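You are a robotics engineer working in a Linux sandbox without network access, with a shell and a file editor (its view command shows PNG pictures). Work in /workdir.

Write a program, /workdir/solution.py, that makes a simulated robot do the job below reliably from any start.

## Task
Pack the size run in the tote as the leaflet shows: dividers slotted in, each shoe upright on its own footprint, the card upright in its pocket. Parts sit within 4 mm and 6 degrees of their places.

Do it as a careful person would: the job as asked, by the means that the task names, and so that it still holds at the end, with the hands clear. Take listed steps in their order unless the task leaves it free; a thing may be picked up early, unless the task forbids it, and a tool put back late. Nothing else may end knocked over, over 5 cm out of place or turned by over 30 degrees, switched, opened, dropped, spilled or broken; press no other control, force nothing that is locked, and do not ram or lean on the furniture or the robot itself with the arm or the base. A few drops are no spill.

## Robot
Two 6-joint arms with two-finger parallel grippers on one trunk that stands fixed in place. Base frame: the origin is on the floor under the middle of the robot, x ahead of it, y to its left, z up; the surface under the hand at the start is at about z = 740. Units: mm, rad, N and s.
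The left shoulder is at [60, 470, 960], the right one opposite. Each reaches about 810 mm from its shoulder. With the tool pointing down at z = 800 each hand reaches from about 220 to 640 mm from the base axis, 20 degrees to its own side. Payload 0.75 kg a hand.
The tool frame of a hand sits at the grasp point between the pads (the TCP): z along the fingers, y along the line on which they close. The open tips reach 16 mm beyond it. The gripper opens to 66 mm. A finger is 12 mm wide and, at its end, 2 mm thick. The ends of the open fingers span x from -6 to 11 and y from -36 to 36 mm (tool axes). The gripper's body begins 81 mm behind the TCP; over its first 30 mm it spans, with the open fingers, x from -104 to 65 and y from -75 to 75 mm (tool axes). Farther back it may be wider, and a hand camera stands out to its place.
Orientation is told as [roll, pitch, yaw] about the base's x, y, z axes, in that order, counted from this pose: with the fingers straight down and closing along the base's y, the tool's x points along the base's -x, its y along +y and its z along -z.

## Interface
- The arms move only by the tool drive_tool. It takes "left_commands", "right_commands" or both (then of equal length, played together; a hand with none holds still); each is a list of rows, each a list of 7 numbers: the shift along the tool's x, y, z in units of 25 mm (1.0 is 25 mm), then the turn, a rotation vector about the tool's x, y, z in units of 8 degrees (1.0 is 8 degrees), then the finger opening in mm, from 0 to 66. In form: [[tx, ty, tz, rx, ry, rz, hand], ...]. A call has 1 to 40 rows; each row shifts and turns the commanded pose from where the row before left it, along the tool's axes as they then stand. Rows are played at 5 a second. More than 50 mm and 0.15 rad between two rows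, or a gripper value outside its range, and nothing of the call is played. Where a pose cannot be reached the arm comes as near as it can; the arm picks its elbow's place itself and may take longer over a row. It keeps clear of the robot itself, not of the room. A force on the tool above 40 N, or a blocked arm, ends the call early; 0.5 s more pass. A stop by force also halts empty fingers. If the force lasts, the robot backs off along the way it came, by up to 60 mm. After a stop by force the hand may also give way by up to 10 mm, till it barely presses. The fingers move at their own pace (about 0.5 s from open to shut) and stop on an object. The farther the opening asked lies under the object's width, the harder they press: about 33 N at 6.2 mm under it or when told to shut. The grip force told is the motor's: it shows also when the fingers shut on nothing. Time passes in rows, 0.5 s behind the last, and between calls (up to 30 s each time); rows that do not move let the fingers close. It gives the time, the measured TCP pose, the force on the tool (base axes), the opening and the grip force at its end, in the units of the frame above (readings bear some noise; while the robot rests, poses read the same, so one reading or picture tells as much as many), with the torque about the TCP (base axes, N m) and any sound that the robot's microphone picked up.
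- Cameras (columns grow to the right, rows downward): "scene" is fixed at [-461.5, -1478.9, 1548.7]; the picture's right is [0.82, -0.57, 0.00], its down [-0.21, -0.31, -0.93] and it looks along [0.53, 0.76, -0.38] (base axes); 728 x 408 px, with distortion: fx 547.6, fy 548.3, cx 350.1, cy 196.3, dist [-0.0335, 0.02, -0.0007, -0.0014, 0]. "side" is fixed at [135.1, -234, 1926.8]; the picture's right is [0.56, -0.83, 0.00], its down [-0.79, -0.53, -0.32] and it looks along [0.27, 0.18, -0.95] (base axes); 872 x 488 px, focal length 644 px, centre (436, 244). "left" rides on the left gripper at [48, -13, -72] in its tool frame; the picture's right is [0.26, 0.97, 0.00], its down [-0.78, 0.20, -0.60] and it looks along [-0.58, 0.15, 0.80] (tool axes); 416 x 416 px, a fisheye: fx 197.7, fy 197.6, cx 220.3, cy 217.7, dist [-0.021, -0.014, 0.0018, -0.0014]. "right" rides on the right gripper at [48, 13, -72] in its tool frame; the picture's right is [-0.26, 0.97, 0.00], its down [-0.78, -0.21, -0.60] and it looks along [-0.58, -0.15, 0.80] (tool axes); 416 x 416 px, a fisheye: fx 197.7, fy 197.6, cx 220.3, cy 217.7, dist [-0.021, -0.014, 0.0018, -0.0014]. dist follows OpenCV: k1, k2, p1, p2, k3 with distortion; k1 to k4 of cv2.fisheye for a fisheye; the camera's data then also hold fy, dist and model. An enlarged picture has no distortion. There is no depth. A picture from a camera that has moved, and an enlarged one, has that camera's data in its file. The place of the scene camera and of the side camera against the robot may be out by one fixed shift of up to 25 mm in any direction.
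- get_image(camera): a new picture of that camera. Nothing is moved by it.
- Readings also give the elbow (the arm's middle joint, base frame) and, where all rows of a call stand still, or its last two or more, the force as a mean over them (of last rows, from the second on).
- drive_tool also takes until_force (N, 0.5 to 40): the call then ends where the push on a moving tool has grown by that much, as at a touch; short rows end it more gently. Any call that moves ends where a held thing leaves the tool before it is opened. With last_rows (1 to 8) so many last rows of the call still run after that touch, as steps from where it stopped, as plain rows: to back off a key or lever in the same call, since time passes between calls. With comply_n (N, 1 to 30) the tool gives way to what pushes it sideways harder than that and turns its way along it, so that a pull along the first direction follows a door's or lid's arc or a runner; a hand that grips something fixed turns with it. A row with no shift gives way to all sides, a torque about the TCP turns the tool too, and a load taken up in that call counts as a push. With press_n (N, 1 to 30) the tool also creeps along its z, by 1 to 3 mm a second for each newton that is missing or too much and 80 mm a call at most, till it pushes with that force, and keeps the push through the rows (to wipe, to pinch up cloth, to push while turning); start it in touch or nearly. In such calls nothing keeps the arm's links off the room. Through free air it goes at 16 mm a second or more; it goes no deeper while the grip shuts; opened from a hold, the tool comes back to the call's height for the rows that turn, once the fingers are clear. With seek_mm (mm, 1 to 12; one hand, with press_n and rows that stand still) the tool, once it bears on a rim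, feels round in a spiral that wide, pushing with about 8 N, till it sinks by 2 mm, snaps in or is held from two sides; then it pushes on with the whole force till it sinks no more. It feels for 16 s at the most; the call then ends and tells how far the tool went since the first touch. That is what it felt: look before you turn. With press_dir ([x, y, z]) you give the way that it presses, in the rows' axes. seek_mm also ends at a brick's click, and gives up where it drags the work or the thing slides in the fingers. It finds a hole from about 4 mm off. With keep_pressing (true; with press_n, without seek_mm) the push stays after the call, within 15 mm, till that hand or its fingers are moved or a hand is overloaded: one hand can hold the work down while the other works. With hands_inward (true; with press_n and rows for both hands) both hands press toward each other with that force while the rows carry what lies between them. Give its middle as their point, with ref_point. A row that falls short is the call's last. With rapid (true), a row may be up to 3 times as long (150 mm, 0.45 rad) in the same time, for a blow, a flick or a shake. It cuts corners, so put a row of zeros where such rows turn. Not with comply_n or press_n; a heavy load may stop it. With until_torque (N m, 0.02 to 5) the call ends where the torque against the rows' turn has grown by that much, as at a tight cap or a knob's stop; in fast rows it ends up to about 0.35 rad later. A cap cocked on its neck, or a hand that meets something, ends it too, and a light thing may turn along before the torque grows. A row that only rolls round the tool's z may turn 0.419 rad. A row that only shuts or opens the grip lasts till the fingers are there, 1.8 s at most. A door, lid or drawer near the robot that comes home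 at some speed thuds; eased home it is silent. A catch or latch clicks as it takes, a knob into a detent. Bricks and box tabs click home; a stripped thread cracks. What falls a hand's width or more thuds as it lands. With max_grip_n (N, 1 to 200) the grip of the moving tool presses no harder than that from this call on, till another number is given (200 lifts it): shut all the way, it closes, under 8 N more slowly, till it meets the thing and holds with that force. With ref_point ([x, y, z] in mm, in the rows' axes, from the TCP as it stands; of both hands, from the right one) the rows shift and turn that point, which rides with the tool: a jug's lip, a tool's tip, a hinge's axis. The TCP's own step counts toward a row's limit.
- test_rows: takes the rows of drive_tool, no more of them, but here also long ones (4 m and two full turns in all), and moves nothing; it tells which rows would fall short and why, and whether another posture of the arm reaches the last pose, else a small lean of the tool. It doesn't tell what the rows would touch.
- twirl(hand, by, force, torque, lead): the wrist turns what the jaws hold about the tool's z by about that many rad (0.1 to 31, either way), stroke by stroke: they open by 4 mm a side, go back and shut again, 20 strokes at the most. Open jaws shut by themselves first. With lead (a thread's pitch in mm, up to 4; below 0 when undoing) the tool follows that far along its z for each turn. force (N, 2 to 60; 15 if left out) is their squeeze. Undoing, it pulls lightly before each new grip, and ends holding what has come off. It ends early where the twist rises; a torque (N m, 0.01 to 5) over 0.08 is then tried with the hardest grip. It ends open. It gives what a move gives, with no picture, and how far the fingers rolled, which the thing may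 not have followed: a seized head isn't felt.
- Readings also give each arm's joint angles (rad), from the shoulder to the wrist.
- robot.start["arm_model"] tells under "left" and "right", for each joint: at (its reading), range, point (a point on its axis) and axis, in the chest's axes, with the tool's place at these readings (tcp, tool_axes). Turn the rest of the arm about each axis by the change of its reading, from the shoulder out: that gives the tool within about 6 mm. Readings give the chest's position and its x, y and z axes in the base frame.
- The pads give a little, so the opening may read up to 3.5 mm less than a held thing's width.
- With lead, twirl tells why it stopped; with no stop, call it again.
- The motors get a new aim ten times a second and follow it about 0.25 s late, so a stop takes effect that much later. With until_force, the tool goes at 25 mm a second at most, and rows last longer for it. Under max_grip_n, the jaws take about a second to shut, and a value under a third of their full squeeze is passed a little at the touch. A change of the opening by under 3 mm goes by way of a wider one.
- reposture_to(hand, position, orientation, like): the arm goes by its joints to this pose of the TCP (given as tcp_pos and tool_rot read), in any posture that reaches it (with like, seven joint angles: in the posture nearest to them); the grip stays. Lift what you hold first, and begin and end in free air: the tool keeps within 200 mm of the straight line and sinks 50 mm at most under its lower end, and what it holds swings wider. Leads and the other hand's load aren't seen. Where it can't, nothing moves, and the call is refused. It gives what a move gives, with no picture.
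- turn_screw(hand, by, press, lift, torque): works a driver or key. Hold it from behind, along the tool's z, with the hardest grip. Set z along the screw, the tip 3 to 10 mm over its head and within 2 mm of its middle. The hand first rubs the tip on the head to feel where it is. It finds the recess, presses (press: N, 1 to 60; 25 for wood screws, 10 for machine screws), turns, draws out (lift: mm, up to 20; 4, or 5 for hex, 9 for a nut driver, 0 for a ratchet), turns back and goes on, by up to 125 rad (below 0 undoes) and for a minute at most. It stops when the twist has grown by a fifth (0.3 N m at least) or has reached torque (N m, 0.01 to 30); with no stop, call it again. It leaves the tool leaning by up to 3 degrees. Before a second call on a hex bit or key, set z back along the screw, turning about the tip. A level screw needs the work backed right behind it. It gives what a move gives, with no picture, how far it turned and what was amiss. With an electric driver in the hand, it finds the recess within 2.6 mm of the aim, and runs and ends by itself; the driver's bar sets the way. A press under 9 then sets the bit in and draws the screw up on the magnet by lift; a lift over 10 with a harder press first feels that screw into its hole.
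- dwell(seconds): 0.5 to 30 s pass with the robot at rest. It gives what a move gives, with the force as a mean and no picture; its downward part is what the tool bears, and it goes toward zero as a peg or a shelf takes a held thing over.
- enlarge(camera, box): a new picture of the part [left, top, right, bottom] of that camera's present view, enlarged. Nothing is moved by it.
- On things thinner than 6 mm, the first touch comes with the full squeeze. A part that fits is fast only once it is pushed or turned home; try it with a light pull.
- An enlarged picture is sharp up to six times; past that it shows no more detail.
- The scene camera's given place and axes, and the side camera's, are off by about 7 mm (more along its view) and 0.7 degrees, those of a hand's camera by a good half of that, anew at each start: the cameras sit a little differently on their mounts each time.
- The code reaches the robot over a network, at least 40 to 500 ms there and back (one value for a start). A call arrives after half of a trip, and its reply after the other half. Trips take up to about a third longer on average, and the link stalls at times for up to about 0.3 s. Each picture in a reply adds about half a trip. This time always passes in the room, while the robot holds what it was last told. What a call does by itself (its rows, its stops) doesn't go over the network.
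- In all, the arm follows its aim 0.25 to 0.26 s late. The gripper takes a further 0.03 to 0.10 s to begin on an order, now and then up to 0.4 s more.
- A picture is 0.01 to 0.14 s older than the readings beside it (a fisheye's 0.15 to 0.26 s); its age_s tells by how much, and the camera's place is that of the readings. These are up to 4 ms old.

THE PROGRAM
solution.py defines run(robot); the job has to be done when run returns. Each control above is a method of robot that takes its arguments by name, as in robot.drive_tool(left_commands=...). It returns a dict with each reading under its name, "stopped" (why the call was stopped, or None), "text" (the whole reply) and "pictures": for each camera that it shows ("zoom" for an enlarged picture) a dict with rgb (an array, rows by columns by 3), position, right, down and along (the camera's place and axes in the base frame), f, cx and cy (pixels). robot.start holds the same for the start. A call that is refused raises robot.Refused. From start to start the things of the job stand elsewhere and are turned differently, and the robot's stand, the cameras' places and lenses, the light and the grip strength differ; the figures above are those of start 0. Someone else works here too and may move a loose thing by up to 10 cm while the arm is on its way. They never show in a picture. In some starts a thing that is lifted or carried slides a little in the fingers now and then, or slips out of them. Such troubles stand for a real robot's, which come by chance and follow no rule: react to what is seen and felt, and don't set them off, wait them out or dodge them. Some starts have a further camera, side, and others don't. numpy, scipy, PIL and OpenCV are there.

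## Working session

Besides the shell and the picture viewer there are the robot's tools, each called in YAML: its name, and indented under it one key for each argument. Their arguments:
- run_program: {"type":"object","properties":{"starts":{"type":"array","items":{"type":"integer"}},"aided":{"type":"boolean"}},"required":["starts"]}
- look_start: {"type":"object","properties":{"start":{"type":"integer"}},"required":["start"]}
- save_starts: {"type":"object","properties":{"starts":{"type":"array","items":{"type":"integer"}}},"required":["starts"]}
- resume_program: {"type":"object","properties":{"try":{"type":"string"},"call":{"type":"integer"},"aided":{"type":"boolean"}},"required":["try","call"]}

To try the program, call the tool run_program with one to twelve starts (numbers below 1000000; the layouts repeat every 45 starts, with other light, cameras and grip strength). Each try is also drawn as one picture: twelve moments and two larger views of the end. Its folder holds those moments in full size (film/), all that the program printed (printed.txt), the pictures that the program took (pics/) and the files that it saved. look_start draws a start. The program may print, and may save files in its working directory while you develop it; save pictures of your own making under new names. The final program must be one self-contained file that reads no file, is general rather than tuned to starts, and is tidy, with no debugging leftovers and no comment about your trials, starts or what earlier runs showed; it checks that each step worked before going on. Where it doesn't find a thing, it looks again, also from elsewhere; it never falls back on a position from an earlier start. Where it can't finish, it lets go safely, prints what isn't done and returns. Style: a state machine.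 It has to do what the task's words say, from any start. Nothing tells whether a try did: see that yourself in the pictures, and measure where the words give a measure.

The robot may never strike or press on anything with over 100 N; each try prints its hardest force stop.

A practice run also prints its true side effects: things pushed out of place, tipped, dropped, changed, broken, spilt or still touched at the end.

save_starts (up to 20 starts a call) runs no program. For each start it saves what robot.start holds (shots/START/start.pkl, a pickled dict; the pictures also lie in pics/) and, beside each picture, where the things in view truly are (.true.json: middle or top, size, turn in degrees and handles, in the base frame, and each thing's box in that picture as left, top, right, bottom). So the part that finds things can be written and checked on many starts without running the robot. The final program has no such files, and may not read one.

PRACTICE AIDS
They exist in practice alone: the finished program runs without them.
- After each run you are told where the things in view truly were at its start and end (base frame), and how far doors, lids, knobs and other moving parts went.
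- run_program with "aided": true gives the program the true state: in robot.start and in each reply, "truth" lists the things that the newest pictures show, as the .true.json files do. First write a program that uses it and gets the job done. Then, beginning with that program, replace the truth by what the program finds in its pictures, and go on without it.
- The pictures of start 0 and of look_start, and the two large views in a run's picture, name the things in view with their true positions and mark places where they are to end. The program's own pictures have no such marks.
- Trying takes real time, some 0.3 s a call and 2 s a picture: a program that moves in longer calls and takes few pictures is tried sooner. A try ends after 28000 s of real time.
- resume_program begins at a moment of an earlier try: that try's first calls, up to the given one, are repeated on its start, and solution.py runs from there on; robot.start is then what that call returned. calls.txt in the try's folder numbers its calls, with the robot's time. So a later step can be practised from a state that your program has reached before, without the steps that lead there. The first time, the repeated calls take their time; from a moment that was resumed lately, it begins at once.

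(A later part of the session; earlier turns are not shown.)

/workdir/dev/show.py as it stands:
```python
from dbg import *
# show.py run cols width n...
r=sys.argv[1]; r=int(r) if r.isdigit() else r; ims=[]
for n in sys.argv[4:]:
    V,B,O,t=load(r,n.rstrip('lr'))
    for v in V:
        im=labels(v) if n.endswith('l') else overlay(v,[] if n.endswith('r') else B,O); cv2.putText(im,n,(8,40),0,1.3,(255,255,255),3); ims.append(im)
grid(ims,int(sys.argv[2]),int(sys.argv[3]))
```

run_program:
  starts: [4]
  aided: true

```text
start 4: the program ran to its end; ended at 137 s after 59 calls; force stops 0; side effects: none; picture: runs/011_start4/film.png
truly, at the start (base frame, mm): brown divider middle [492.0, 176.0, 776.0], turned -5.0 degrees; brown divider middle [495.0, 212.0, 776.0], turned -5.0 degrees; brown divider middle [498.0, 248.0, 776.0], turned -5.0 degrees; white divider middle [501.0, 284.0, 776.0], turned -5.0 degrees; pink shoe middle [384.0, -373.0, 771.0], turned -96.0 degrees; pink shoe middle [516.0, -272.0, 771.0], turned -87.0 degrees; yellow shoe middle [353.0, 434.0, 773.0], turned -173.0 degrees; yellow shoe middle [574.0, -540.0, 773.0], turned 161.0 degrees; green shoe middle [334.0, -276.0, 775.0], turned -92.0 degrees; green shoe middle [562.0, -375.0, 775.0], turned 89.0 degrees; red shoe middle [373.0, -462.0, 778.0], turned 95.0 degrees; red shoe middle [506.0, 454.0, 777.0], turned -38.0 degrees; size run card middle [257.0, 206.0, 776.0], turned -84.0 degrees; card stand middle [256.0, 205.0, 751.0], turned -84.0 degrees; grooved tote middle [441.0, -50.0, 776.0], turned -90.0 degrees; shoe strap middle [354.0, 426.0, 790.0], turned to -0.0 degrees (shut 0.0, open 110.0)
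truly, at the end (base frame, mm): brown divider middle [492.0, 176.0, 776.0], turned -5.0 degrees; brown divider middle [495.0, 212.0, 776.0], turned -5.0 degrees; brown divider middle [498.0, 248.0, 776.0], turned -5.0 degrees; white divider middle [501.0, 284.0, 776.0], turned -5.0 degrees; pink shoe middle [384.0, -373.0, 771.0], turned -96.0 degrees; pink shoe middle [516.0, -272.0, 771.0], turned -87.0 degrees; yellow shoe middle [353.0, 434.0, 773.0], turned -173.0 degrees; yellow shoe middle [574.0, -540.0, 773.0], turned 161.0 degrees; green shoe middle [334.0, -276.0, 775.0], turned -92.0 degrees; green shoe middle [562.0, -375.0, 775.0], turned 89.0 degrees; red shoe middle [373.0, -462.0, 778.0], turned 95.0 degrees; red shoe middle [506.0, 454.0, 777.0], turned -38.0 degrees; size run card middle [257.0, 206.0, 776.0], turned -84.0 degrees; shoe strap middle [364.0, -463.0, 796.0], turned to -0.0 degrees (shut 0.0, open 110.0); shoe strap middle [354.0, 426.0, 790.0], turned to -0.0 degrees (shut 0.0, open 110.0); shoe strap middle [391.0, -374.0, 786.0], turned to -0.0 degrees (shut 0.0, open 110.0)
truly, parts that move: shoe strap turns from 0 (shut) to 110 (open) degrees: -0 at the start, -0 to -0 on the way, -0 at the end; shoe strap turns from 0 (shut) to 110 (open) degrees: -0 at the start, -0 to -0 on the way, -0 at the end; shoe strap turns from 0 (shut) to 110 (open) degrees: -0 at the start, -0 to -0 on the way, -0 at the end; shoe strap turns from 0 (shut) to 110 (open) degrees: -0 at the start, -0 to -0 on the way, -0 at the end; shoe strap turns from 0 (shut) to 110 (open) degrees: -0 at the start, -0 to -0 on the way, -0 at the end; shoe strap turns from 0 (shut) to 110 (open) degrees: -0 at the start, -0 to -0 on the way, -0 at the end; shoe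 strap turns from 0 (shut) to 110 (open) degrees: -0 at the start, -0 to -0 on the way, -0 at the end; shoe strap turns from 0 (shut) to 110 (open) degrees: -0 at the start, -0 to -0 on the way, -0 at the end
Traceback (most recent call last):
  File "solution.py", line 1518, in run
    else: _run(spy)
          ~~~~^^^^^
  File "solution.py", line 1448, in run
    Job(robot).run()
    ~~~~~~~~~~~~~~^^
  File "solution.py", line 1222, in run
    state = state()
  File "solution.py", line 1288, in survey
    for body, copy in zip([stand] + parts, moved(group, fit.pose)):
                                                        ^^^^^^^^
AttributeError: 'NoneType' object has no attribute 'pose'
```

```bash
cd /workdir && grep -v 'sight' runs/011_start4/log.txt | cut -c1-250 | head -14; grep sight runs/011_start4/log.txt | awk '{printf "%s ",$5}'; python3 dev/show.py 4 4 400 21 22 21l 22l
```

```text
0 0s == calibrate None 
22 60s   misses [1.11 1.4  1.13 1.89 1.6  0.73 2.09 1.7  2.25 2.19] [-10.68  10.92   0.76  -0.04  -0.49  -0.47  -0.04   0.56   0.12   0.75  -0.58  -0.5   -1.77   3.13  13.33  -0.04  -0.11  -0.09] [1.31 1.   0.92] 
43 119s   misses [1.32 1.34 1.64 1.19 0.9  0.49 1.62 1.77 1.44 1.08] [-10.28  11.44  -1.21  -0.1    0.21  -0.31  -0.03  -0.17  -0.21  -1.51   0.38  -0.39   0.6    2.4   -1.77   0.11   0.03  -0.01] [0.96 1.   1.08] 
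43 119s == survey None 
59 137s survey [v20]
59 137s find 4 [ 64. 264.   0.] [(0.53, 0.45), (0.18, 0.11), (0.13, 0.07)] 128 [ 51.99 279.52   0.55] -5.0 [v21]
59 137s Traceback (most recent call last):
  File "solution.py", line 1518, in run
    else: _run(spy)
          ~~~~^^^^^
  File "solution.py", line 1448, in run
    Job(robot).run()
    ~~~~~~~~~~~~~~^^
  File "solution.py", line 1222, in run
0.87 0.94 0.9 0.94 0.93 0.93 0.92 0.94 0.93 0.93 0.93 0.92 0.89 0.96 0.96 0.84 0.91 0.92 0.93 0.99 Traceback (most recent call last):
  File "/workdir/dev/show.py", line 5, in <module>
    V,B,O,t=load(r,n.rstrip('lr'))
            ~~~~^^^^^^^^^^^^^^^^^^
  File "/workdir/dev/dbg.py", line 25, in load
    d=pickle.load(open(f'{rundir(r)}/v/{n}.pkl','rb')); V=[]
                  ~~~~^^^^^^^^^^^^^^^^^^^^^^^^^^^^^^^
FileNotFoundError: [Errno 2] No such file or directory: '/workdir/runs/011_start4/v/22.pkl'
```

View /workdir/tmp/a.png

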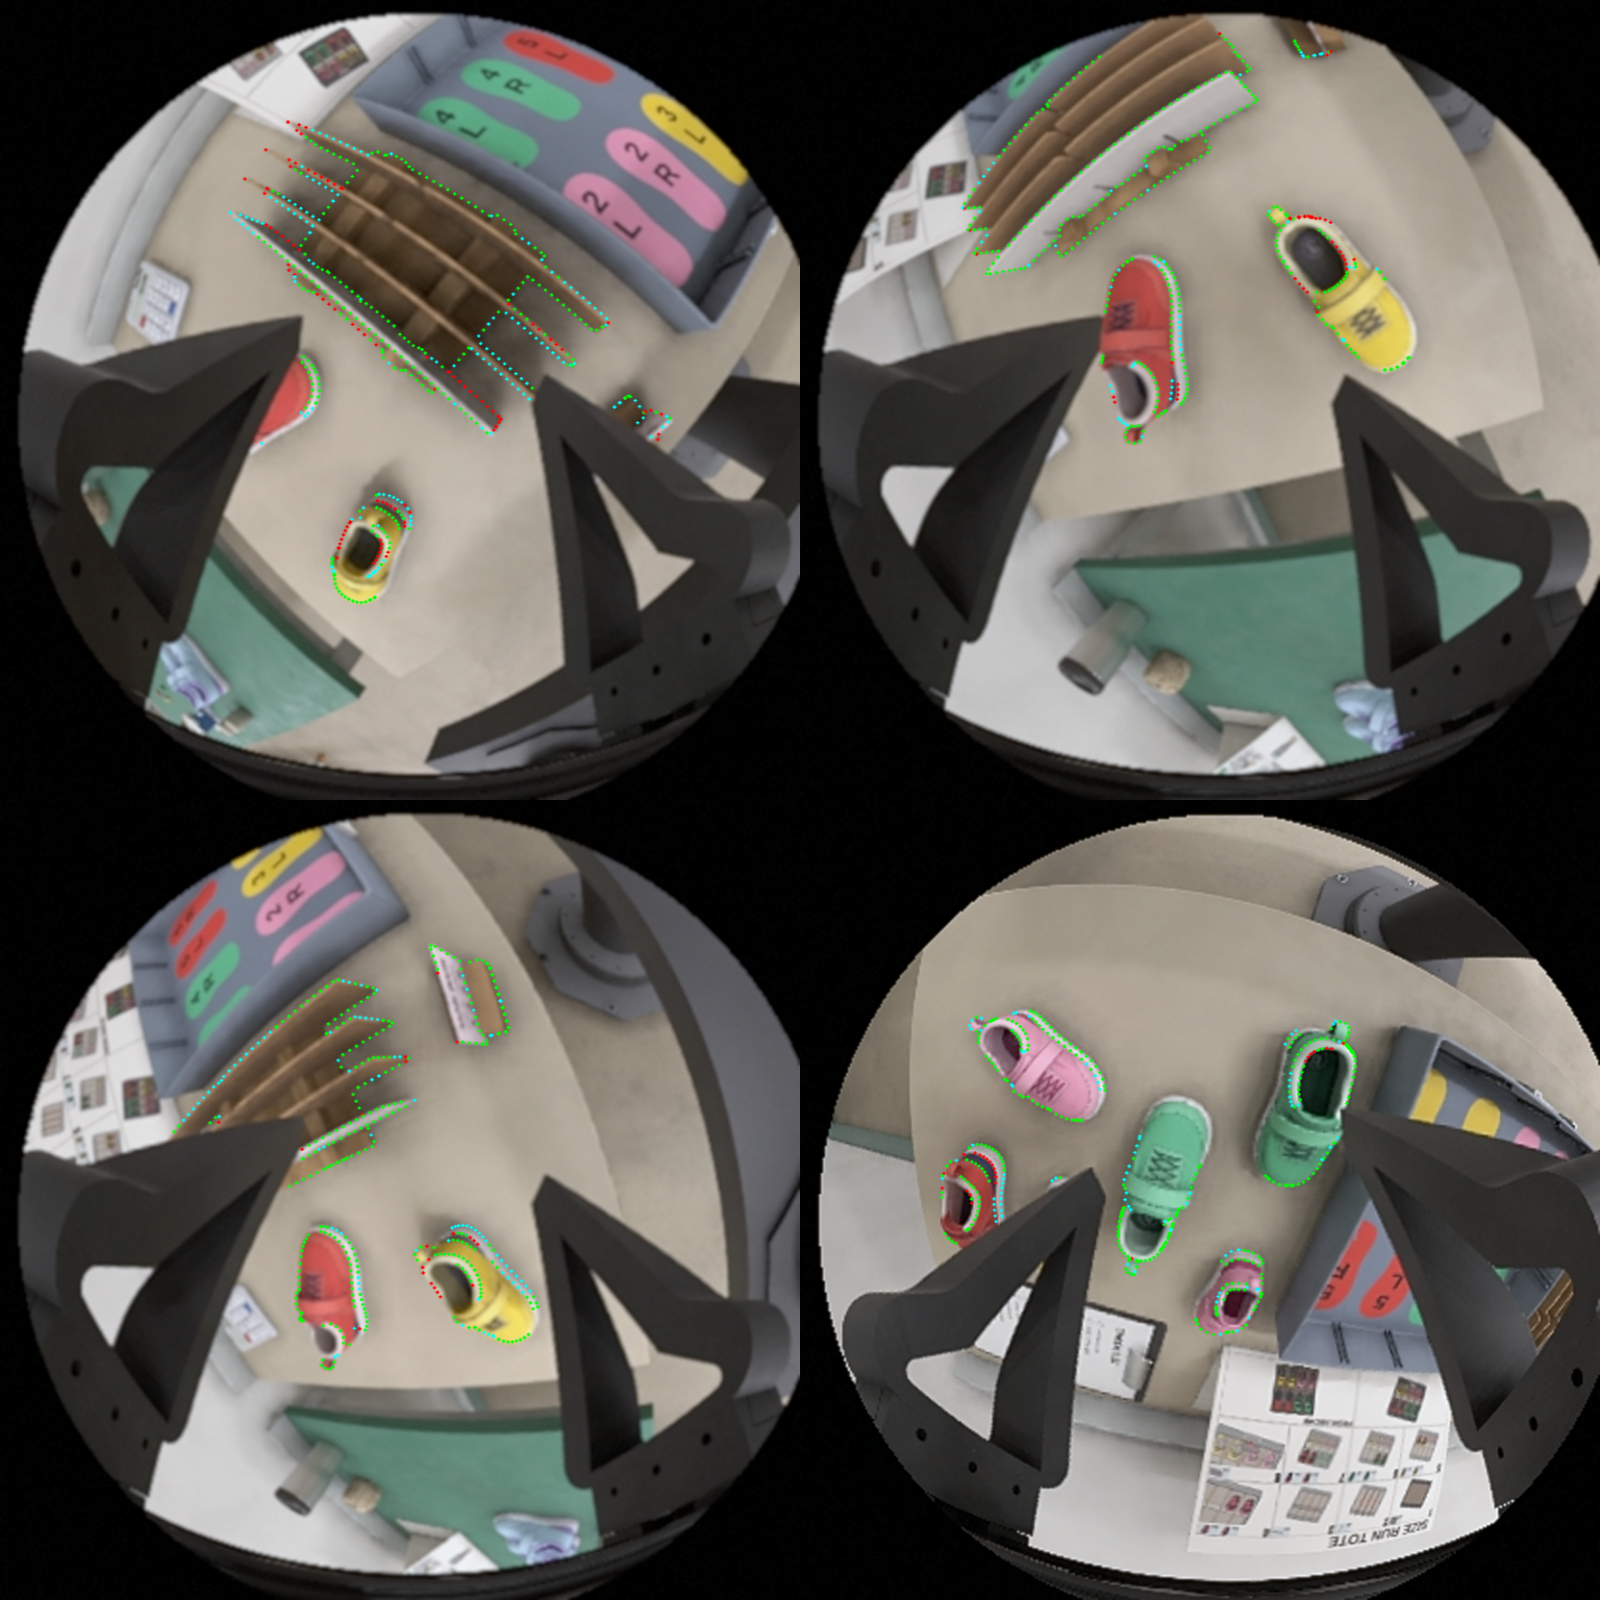

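```bash
cd /workdir && ls . dev dev/src runs && wc -l dev/src/*.py && cat dev/build.sh
```

```text
.:
__pycache__
dev
mont.py
pics
runs
shots
solution.py
start0
tmp

dev:
armfit.py
ba0.py
ba1.py
base0.py
build.sh
dbg.py
foot.py
grip.py
log.py
mont.py
rect.py
sag.py
shoedata.py
shoefit.py
shoewrite.py
show.py
src
t1.py
t2.py
t3.py
t4.py
t5.py
t6.py
t7.py
t8.py
truecam.py
x1.py

dev/src:
10_geom.py
20_mesh.py
30_parts.py
35_shoe.py
40_vision.py
50_arm.py
60_bench.py
70_plan.py
80_job.py

runs:
002_start1
003_start11
004_start0
005_start1
005_start14
005_start4
005_start5
005_start7
005_start9
006_start14
006_start4
006_start5
007_start14
008_start11
008_start3
009_start11
010_start0
011_start4
   84 dev/src/10_geom.py
   87 dev/src/20_mesh.py
   83 dev/src/30_parts.py
   62 dev/src/35_shoe.py
  310 dev/src/40_vision.py
  216 dev/src/50_arm.py
  186 dev/src/60_bench.py
  172 dev/src/70_plan.py
  248 dev/src/80_job.py
 1448 total
#!/bin/bash
# build.sh [extra.py] : development build with logging;  build.sh final : without LOG lines
cd /workdir
if [ "$1" = final ]; then cat dev/src/*.py | grep -v '^ *\(LOG\|SAVE\)(' | sed -e :a -e '/^\n*$/{$d;N;ba' -e '}' > solution.py
else cat dev/src/*.py $1 dev/log.py > solution.py; fi
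python3 -m py_compile solution.py && wc -l solution.py
```

```bash
cd /workdir && cat dev/src/10_geom.py dev/src/20_mesh.py dev/src/30_parts.py dev/src/35_shoe.py
```

```text
"""Packs the size run: three long dividers, the cross divider, eight shoes, the card.

Everything is measured with the two hand cameras by fitting models of the parts to the
pictures. The tote serves as the calibration target for both arms. Lengths are in mm,
angles in rad, and poses are 4 x 4 matrices in the base frame.
"""
import functools
import itertools

import cv2
import numpy as np
from scipy.interpolate import CubicSpline
from scipy.optimize import least_squares
from scipy.spatial import cKDTree
from scipy.spatial.transform import Rotation

DEG = np.pi / 180


# ---------------------------------------------------------------- poses

def frame(rotation=np.eye(3), position=(0, 0, 0)):
    pose = np.eye(4)
    pose[:3, :3], pose[:3, 3] = rotation, position
    return pose


def shift(x=0.0, y=0.0, z=0.0):
    return frame(position=(x, y, z))


def turn_x(angle):
    c, s = np.cos(angle), np.sin(angle)
    return np.array([[1, 0, 0, 0], [0, c, -s, 0], [0, s, c, 0], [0, 0, 0, 1]])


def turn_y(angle):
    c, s = np.cos(angle), np.sin(angle)
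    return np.array([[c, 0, s, 0], [0, 1, 0, 0], [-s, 0, c, 0], [0, 0, 0, 1]])


def turn_z(angle):
    c, s = np.cos(angle), np.sin(angle)
    return np.array([[c, -s, 0, 0], [s, c, 0, 0], [0, 0, 1, 0], [0, 0, 0, 1]])


def inverse(pose):
    return frame(pose[:3, :3].T, -pose[:3, :3].T @ pose[:3, 3])


def from_vector(vector):
    """The pose given by a shift and a rotation vector."""
    return frame(cv2.Rodrigues(np.array(vector[3:6], float))[0], vector[:3])


def to_vector(pose):
    return np.r_[pose[:3, 3], Rotation.from_matrix(pose[:3, :3]).as_rotvec()]


def apply(pose, points):
    return np.asarray(points, float) @ pose[:3, :3].T + pose[:3, 3]


def unit(vectors):
    return vectors / (np.linalg.norm(vectors, axis=-1, keepdims=True) + 1e-12)


def heading(pose):
    return np.arctan2(pose[1, 0], pose[0, 0])


def lean(pose):
    return np.arccos(np.clip(pose[2, 2], -1, 1))


def wrap(angle):
    return (angle + np.pi) % (2 * np.pi) - np.pi


def spread(mm, degrees):
    """Standard deviations of a pose; either argument is one number or three."""
    return np.r_[np.ones(3) * mm, np.ones(3) * degrees * DEG]


# ---------------------------------------------------------------- meshes

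# Materials, the most distinctive first. ANY is the unknown background; VAGUE has no clear borders.
PINK, YELLOW, GREEN, RED, BROWN, BLUE, CARD, BLACK, WHITE, BEIGE, ANY, VAGUE = range(12)


class Mesh:
    """Triangles, wound anticlockwise as seen from outside, with a material each."""

    def __init__(self, points, faces, materials):
        self.points, self.faces = np.array(points, float), np.array(faces)
        self.materials = np.broadcast_to(materials, len(self.faces))
        shared = {}
        for index, face in enumerate(self.faces.tolist()):
            for a, b in zip(face, face[1:] + face[:1]):
                shared.setdefault((min(a, b), max(a, b)), []).append(index)
        self.edges = np.array(list(shared))
        self.sides = np.array([(pair[0], pair[-1]) for pair in shared.values()])

    def __add__(self, other):
        return Mesh(np.vstack([self.points, other.points]),
                    np.vstack([self.faces, other.faces + len(self.points)]),
                    np.r_[self.materials, other.materials])

    def moved(self, matrix):
        faces = self.faces if np.linalg.det(matrix) > 0 else self.faces[:, ::-1]
        return Mesh(apply(matrix, self.points), faces, self.materials)

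    @functools.lru_cache(maxsize=None)
    def cloud(self, spacing):
        """Points along all edges, at most this far apart."""
        return np.vstack([self.points] + [np.linspace(a, b, int(np.linalg.norm(b - a) / spacing) + 2)[1:-1]
                                          for a, b in self.points[self.edges]])


def joined(meshes):
    return sum(meshes[1:], meshes[0])


def loft(rings, material):
    """A closed skin over rings that run anticlockwise as seen from beyond the last one.

    material is one for all, or a function of the ring and the place on it.
    """
    rings = np.array(rings, float)
    count, n = rings.shape[:2]
    paint = material if callable(material) else lambda ring, place: material
    faces, materials = [], []
    for i, j in itertools.product(range(count - 1), range(n)):
        a, b = i * n + j, i * n + (j + 1) % n
        faces += [(a, b, b + n), (a, b + n, a + n)]
        materials += [paint(i, j)] * 2
    for j in range(n):
        k, top = (j + 1) % n, (count - 1) * n
        faces += [(count * n, k, j), (count * n + 1, top + j, top + k)]
        materials += [paint(0, j), paint(count - 1, j)]
    return Mesh(np.vstack([*rings, rings[0].mean(0), rings[-1].mean(0)]), faces, materials)


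def stack(layers, material):
    """A solid through rectangles (x0, x1, y0, y1, z), lowest first."""
    return loft([[(x0, y0, z), (x1, y0, z), (x1, y1, z), (x0, y1, z)]
                 for x0, x1, y0, y1, z in layers], material)


def box(x0, x1, y0, y1, z0, z1, material):
    return stack([(x0, x1, y0, y1, z0), (x0, x1, y0, y1, z1)], material)


MIRROR = np.diag([1.0, -1.0, 1.0, 1.0])


class Body:
    """A mesh at a pose."""

    def __init__(self, mesh, pose=None):
        self.mesh, self.pose = mesh, pose

    @property
    def points(self):
        return apply(self.pose, self.mesh.points)


def cloud(bodies, spacing):
    return np.vstack([apply(body.pose, body.mesh.cloud(spacing)) for body in bodies])


# ---------------------------------------------------------------- the parts

TABLE = 740.0
FLOOR, RIM = 4.0, 72.0                      # heights in the tote
HALF_LENGTH, HALF_WIDTH, WALL = 175.5, 164.5, 4.0
CELL_LENGTH, CELL_WIDTH = 169.0, 79.0
BOARD_HEIGHT, RACK_PITCH, STAND_FLOOR = 60.0, 36.0, 6.0
POCKET_FLOOR, POCKET_TOP = 24.0, 60.0
LEFT_FOOTPRINT = [
    (-65.2, 0.0), (-60.8, -15.9), (-46.0, -22.6), (-29.9, -22.4), (-14.0, -21.6), (1.9, -23.7),
    (17.5, -26.9), (33.6, -28.2), (49.5, -25.4), (61.9, -16.0), (66.1, -0.8), (61.4, 14.3),
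    (49.1, 24.5), (33.3, 28.6), (17.1, 28.3), (1.3, 25.9), (-14.6, 23.8), (-30.5, 23.5),
    (-46.5, 22.9), (-60.9, 15.8)]


def cell(index):
    """The middle of a cell's floor in the tote; 0 to 3 is the near row from the left."""
    return shift(CELL_LENGTH * (index // 4 - 0.5), CELL_WIDTH * (1.5 - index % 4), FLOOR)


def tote_mesh():
    def ring(inset, z):
        radius = max(5 - inset, 1)
        return [(np.sign(np.cos(middle)) * (HALF_LENGTH - inset - radius) + radius * np.cos(middle + turn),
                 np.sign(np.sin(middle)) * (HALF_WIDTH - inset - radius) + radius * np.sin(middle + turn), z)
                for middle in np.array([45, 135, 225, 315]) * DEG for turn in np.array([-45, 0, 45]) * DEG]

    profile = [(1.5, 0), (0, 2), (0, RIM - 1.4), (1.4, RIM), (WALL - 1.4, RIM), (WALL, RIM - 1.4), (WALL, FLOOR)]
    parts = [loft([ring(*level) for level in profile], BLUE)]
    x, y = HALF_LENGTH - WALL, HALF_WIDTH - WALL
    for about, side in itertools.product((np.eye(4), turn_z(np.pi)), (-5.1, 2.1)):
        parts.append(box(side, side + 3, y - 5, y, FLOOR, 64, BLUE).moved(about))
        parts += [box(x - 5, x, place + side, place + side + 3, FLOOR, 64, BLUE).moved(about)
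                  for place in (-CELL_WIDTH, 0, CELL_WIDTH)]
    wall = -HALF_LENGTH
    parts.append(box(wall - 6.5, wall, -42, 42, POCKET_FLOOR - 4, POCKET_FLOOR, WHITE))
    parts.append(box(wall - 6.5, wall - 3.7, -42, 42, POCKET_FLOOR, POCKET_FLOOR + 10, WHITE))
    rail = (box(wall - 3.7, wall, 39, 42, POCKET_FLOOR, POCKET_TOP, WHITE)
            + box(wall - 6.5, wall - 3.7, 31, 42, POCKET_FLOOR, POCKET_TOP, WHITE))
    parts += [rail, rail.moved(MIRROR)]
    edge = CubicSpline(np.arange(21), LEFT_FOOTPRINT + LEFT_FOOTPRINT[:1], bc_type="periodic")(np.arange(60) / 3)
    for index in range(8):
        mark = loft([np.c_[edge, np.full(len(edge), z)] for z in (-0.1, 0.02)], index // 2)
        parts.append(mark.moved(shift(y=-0.4) @ cell(index) @ (MIRROR if index % 2 else np.eye(4))))
    return joined(parts)


def long_divider_mesh():
    half = stack([(2.1, 170.5, -1.5, 1.5, 29), (2.1, 170.5, -1.5, 1.5, 55), (5.1, 170.5, -1.5, 1.5, 60)], BROWN)
    return joined([box(-170.5, 170.5, -1.5, 1.5, 0, 29.01, BROWN), half, half.moved(turn_z(np.pi))])


def cross_divider_mesh():
    parts = [box(-159.5, 159.5, -1.5, 1.5, 30.99, 60, WHITE)]
    for x0, x1, funnel in ((2.1, CELL_WIDTH - 2.1, 3), (CELL_WIDTH + 2.1, 159.5, 0)):
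        tooth = stack([(x0 + 3, x1 - funnel, -1.5, 1.5, 0), (x0, x1, -1.5, 1.5, 5), (x0, x1, -1.5, 1.5, 31)], WHITE)
        parts += [tooth, tooth.moved(turn_z(np.pi))]
    return joined(parts)


def rack_mesh():
    parts = [box(-100, 100, -76, 76, 0, STAND_FLOOR, BROWN)]
    for x, index in itertools.product((-60, 60), range(-2, 3)):
        y0, y1 = np.clip(index * RACK_PITCH + np.array([-15.5, 15.5]), -76, 76)
        parts.append(box(x - 10, x + 10, y0, y1, STAND_FLOOR, 24, BROWN))
    return joined(parts)


TOTE, LONG_DIVIDER, CROSS_DIVIDER, RACK = tote_mesh(), long_divider_mesh(), cross_divider_mesh(), rack_mesh()
SIZE_CARD = box(-37, 37, -0.9, 0.9, 0, BOARD_HEIGHT, CARD)
CARD_STAND = joined([box(-30, 30, -20, 20, 0, STAND_FLOOR, BROWN), box(-30, 30, 2, 20, 0, 22, BROWN),
                     box(-30, 30, -20, -2, 0, 22, BROWN)])

# The hand in the tool's axes; a finger's y is counted from half the opening.
FINGER = stack([(-20, 20, 7.5, 28, -76), (-25, 27, 7.2, 28, -56), (-26, 28, 6.2, 27.5, -46),
                (-20.7, 18.5, 4.7, 23.5, -32), (-2, 8.5, 0, 1.5, 16)], BLACK)
OTHER_FINGER = FINGER.moved(MIRROR)
PALM = joined([box(-19, 20, -78, 78, -96, -72, BLACK), box(-40, 20, -30, 30, -225, -96, BLACK),
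               box(20, 69, -28, 28, -125, -67, BLACK), box(-116, -36, -28, 28, -138, -93, BLACK)])
FOREARM_MESH = box(-28, 28, -32, 32, -25, 320, BLACK)
UPPER_ARM_MESH = box(-25, 70, -45, 45, 0, 325, BLACK)


# The largest left shoe, toe along x, about the middle of its bounding box. Each ring runs from heel
# to toe as (x, half width, z); the rings go from the tread up to the collar and down to the insole.
SHOE_RINGS = np.array([
    [(-69.0, 0.0, 3.5), (-63.9, 18.3, 3.1), (-45.7, 26.2, 2.8), (-21.5, 25.3, 2.3),
     (10.0, 28.5, 2.5), (41.0, 32.9, 2.7), (70.4, 23.9, 5.6), (80.0, 0.0, 7.2)],
    [(-70.4, 0.0, 9.7), (-65.4, 19.0, 7.8), (-46.6, 27.0, 8.6), (-22.1, 26.2, 8.2),
     (10.3, 29.4, 6.8), (41.2, 33.5, 6.0), (71.7, 24.1, 8.9), (82.1, 0.0, 10.9)],
    [(-68.1, 0.0, 21.6), (-63.0, 17.4, 20.0), (-45.6, 24.7, 18.8), (-22.1, 24.0, 17.4),
     (10.2, 27.1, 14.9), (41.1, 30.7, 12.9), (69.9, 22.0, 15.8), (80.2, 0.0, 19.5)],
    [(-68.0, 0.0, 37.2), (-62.3, 17.5, 35.0), (-45.1, 24.4, 30.1), (-21.9, 24.0, 21.4),
     (10.2, 27.7, 27.6), (40.0, 29.9, 27.3), (66.6, 19.6, 27.9), (74.8, 0.0, 27.9)],
    [(-68.0, 0.0, 48.7), (-62.6, 16.2, 48.3), (-45.6, 24.2, 42.0), (-21.7, 24.5, 38.3),
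     (7.2, 26.4, 45.1), (33.2, 26.9, 40.5), (52.3, 15.1, 38.6), (57.3, 0.0, 39.3)],
    [(-67.6, 0.0, 56.1), (-61.8, 16.1, 55.0), (-45.5, 24.5, 47.7), (-22.7, 24.1, 47.4),
     (0.6, 24.1, 55.8), (16.5, 18.4, 54.0), (27.3, 9.7, 51.2), (30.7, 0.0, 52.4)],
    [(-66.7, 0.0, 61.8), (-60.5, 16.2, 60.6), (-44.6, 23.3, 51.8), (-23.2, 23.8, 54.1),
     (-9.7, 20.1, 63.5), (0.3, 13.5, 65.9), (4.1, 7.4, 67.6), (5.4, 0.0, 67.8)],
    [(-66.3, 0.0, 65.3), (-59.9, 16.2, 63.5), (-44.3, 23.1, 55.9), (-22.4, 23.7, 58.2),
     (-8.4, 19.0, 66.6), (-1.5, 12.2, 70.3), (0.1, 7.0, 71.5), (1.7, 0.0, 71.9)],
    [(-63.9, 0.0, 67.7), (-57.8, 14.6, 65.7), (-42.0, 21.0, 57.8), (-23.5, 20.4, 61.1),
     (-9.7, 17.3, 69.3), (-5.5, 11.8, 73.8), (-3.9, 7.0, 75.7), (-3.2, 0.0, 76.3)],
    [(-59.2, 0.0, 64.8), (-54.2, 12.6, 63.4), (-41.9, 16.6, 55.6), (-22.7, 17.0, 58.8),
     (-13.1, 14.1, 67.1), (-8.3, 11.4, 72.0), (-6.7, 5.6, 72.7), (-6.3, 0.0, 72.6)],
    [(-62.0, 0.0, 16.0), (-56.5, 13.0, 16.0), (-44.1, 18.4, 16.0), (-19.9, 18.4, 15.0),
     (-0.1, 22.2, 14.0), (9.9, 19.9, 13.9), (14.9, 10.0, 14.0), (16.0, 0.0, 14.0)]])
# How far the rings' middle line lies to the left: at the sole, and at the collar.
SHOE_SWEEP = np.array([(-0.6, -0.1, 0.0, 0.7, 0.9, -0.1, -1.3, -2.5),
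                       (0.0, -0.1, -0.2, -0.2, -0.3, -0.3, 0.3, -0.6)])
STRAP = np.array([
    [(1.4, -29.2, 35.4), (14.1, -28.4, 34.5)], [(0.3, -29.4, 51.9), (14.6, -28.7, 48.9)],
    [(2.2, -24.0, 63.8), (16.4, -22.8, 59.0)], [(3.5, -11.4, 71.2), (17.5, -10.8, 66.1)],
    [(3.8, 0.6, 73.0), (18.2, 0.5, 67.8)], [(4.0, 12.6, 70.9), (17.9, 11.8, 65.3)],
    [(2.2, 24.5, 62.5), (16.2, 23.0, 57.9)], [(1.1, 30.4, 50.8), (14.7, 29.4, 48.4)],
    [(1.8, 31.1, 35.3), (14.0, 30.7, 34.6)]])
HEEL_LOOP = np.array([
    (-68.2, 42.5), (-67.5, 53.2), (-79.5, 63.2), (-80.5, 69.6), (-76.1, 74.9), (-69.7, 73.9), (-66.0, 65.7)])
SHOE_SCALES = (0.832, 0.888, 0.944, 1.0)


def shoe_mesh(colour, rings=SHOE_RINGS, sweep=SHOE_SWEEP, strap=STRAP, loop=HEEL_LOOP):
    trim = colour if colour in (PINK, GREEN) else BLACK

    def paint(ring, place):
        place = min(place, 27 - place)
        if ring < 2 or (6 <= ring <= 8 and place < 8):
            return WHITE
        if ring == 10 or (ring == 2 and place < 6):
            return trim
        return VAGUE if ring == 9 else colour

    middle = np.linspace(*sweep, 5)[[0, 0, 0, 0, 1, 3, 4, 4, 4, 4, 4], :, None] * (0, 1, 0)
    around = np.hstack([middle + rings * (1, -1, 1), (middle + rings)[:, -2::-1]])
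    body = loft(CubicSpline(np.arange(15), around, axis=1, bc_type="periodic")(np.arange(28) / 2), paint)
    lining = (strap - (0, 0, 35)) * (1, 0.92, 0.93) + (0, 0, 35)
    return (body + loft(np.hstack([strap, lining[:, ::-1]]), colour)
            + loft([np.insert(loop, 1, y, axis=1) for y in (-4.3, 4.3)], colour))


SHOES = [shoe_mesh(colour).moved(np.diag([scale, scale * side, scale, 1]))
         for colour, scale in enumerate(SHOE_SCALES) for side in (1, -1)]
```

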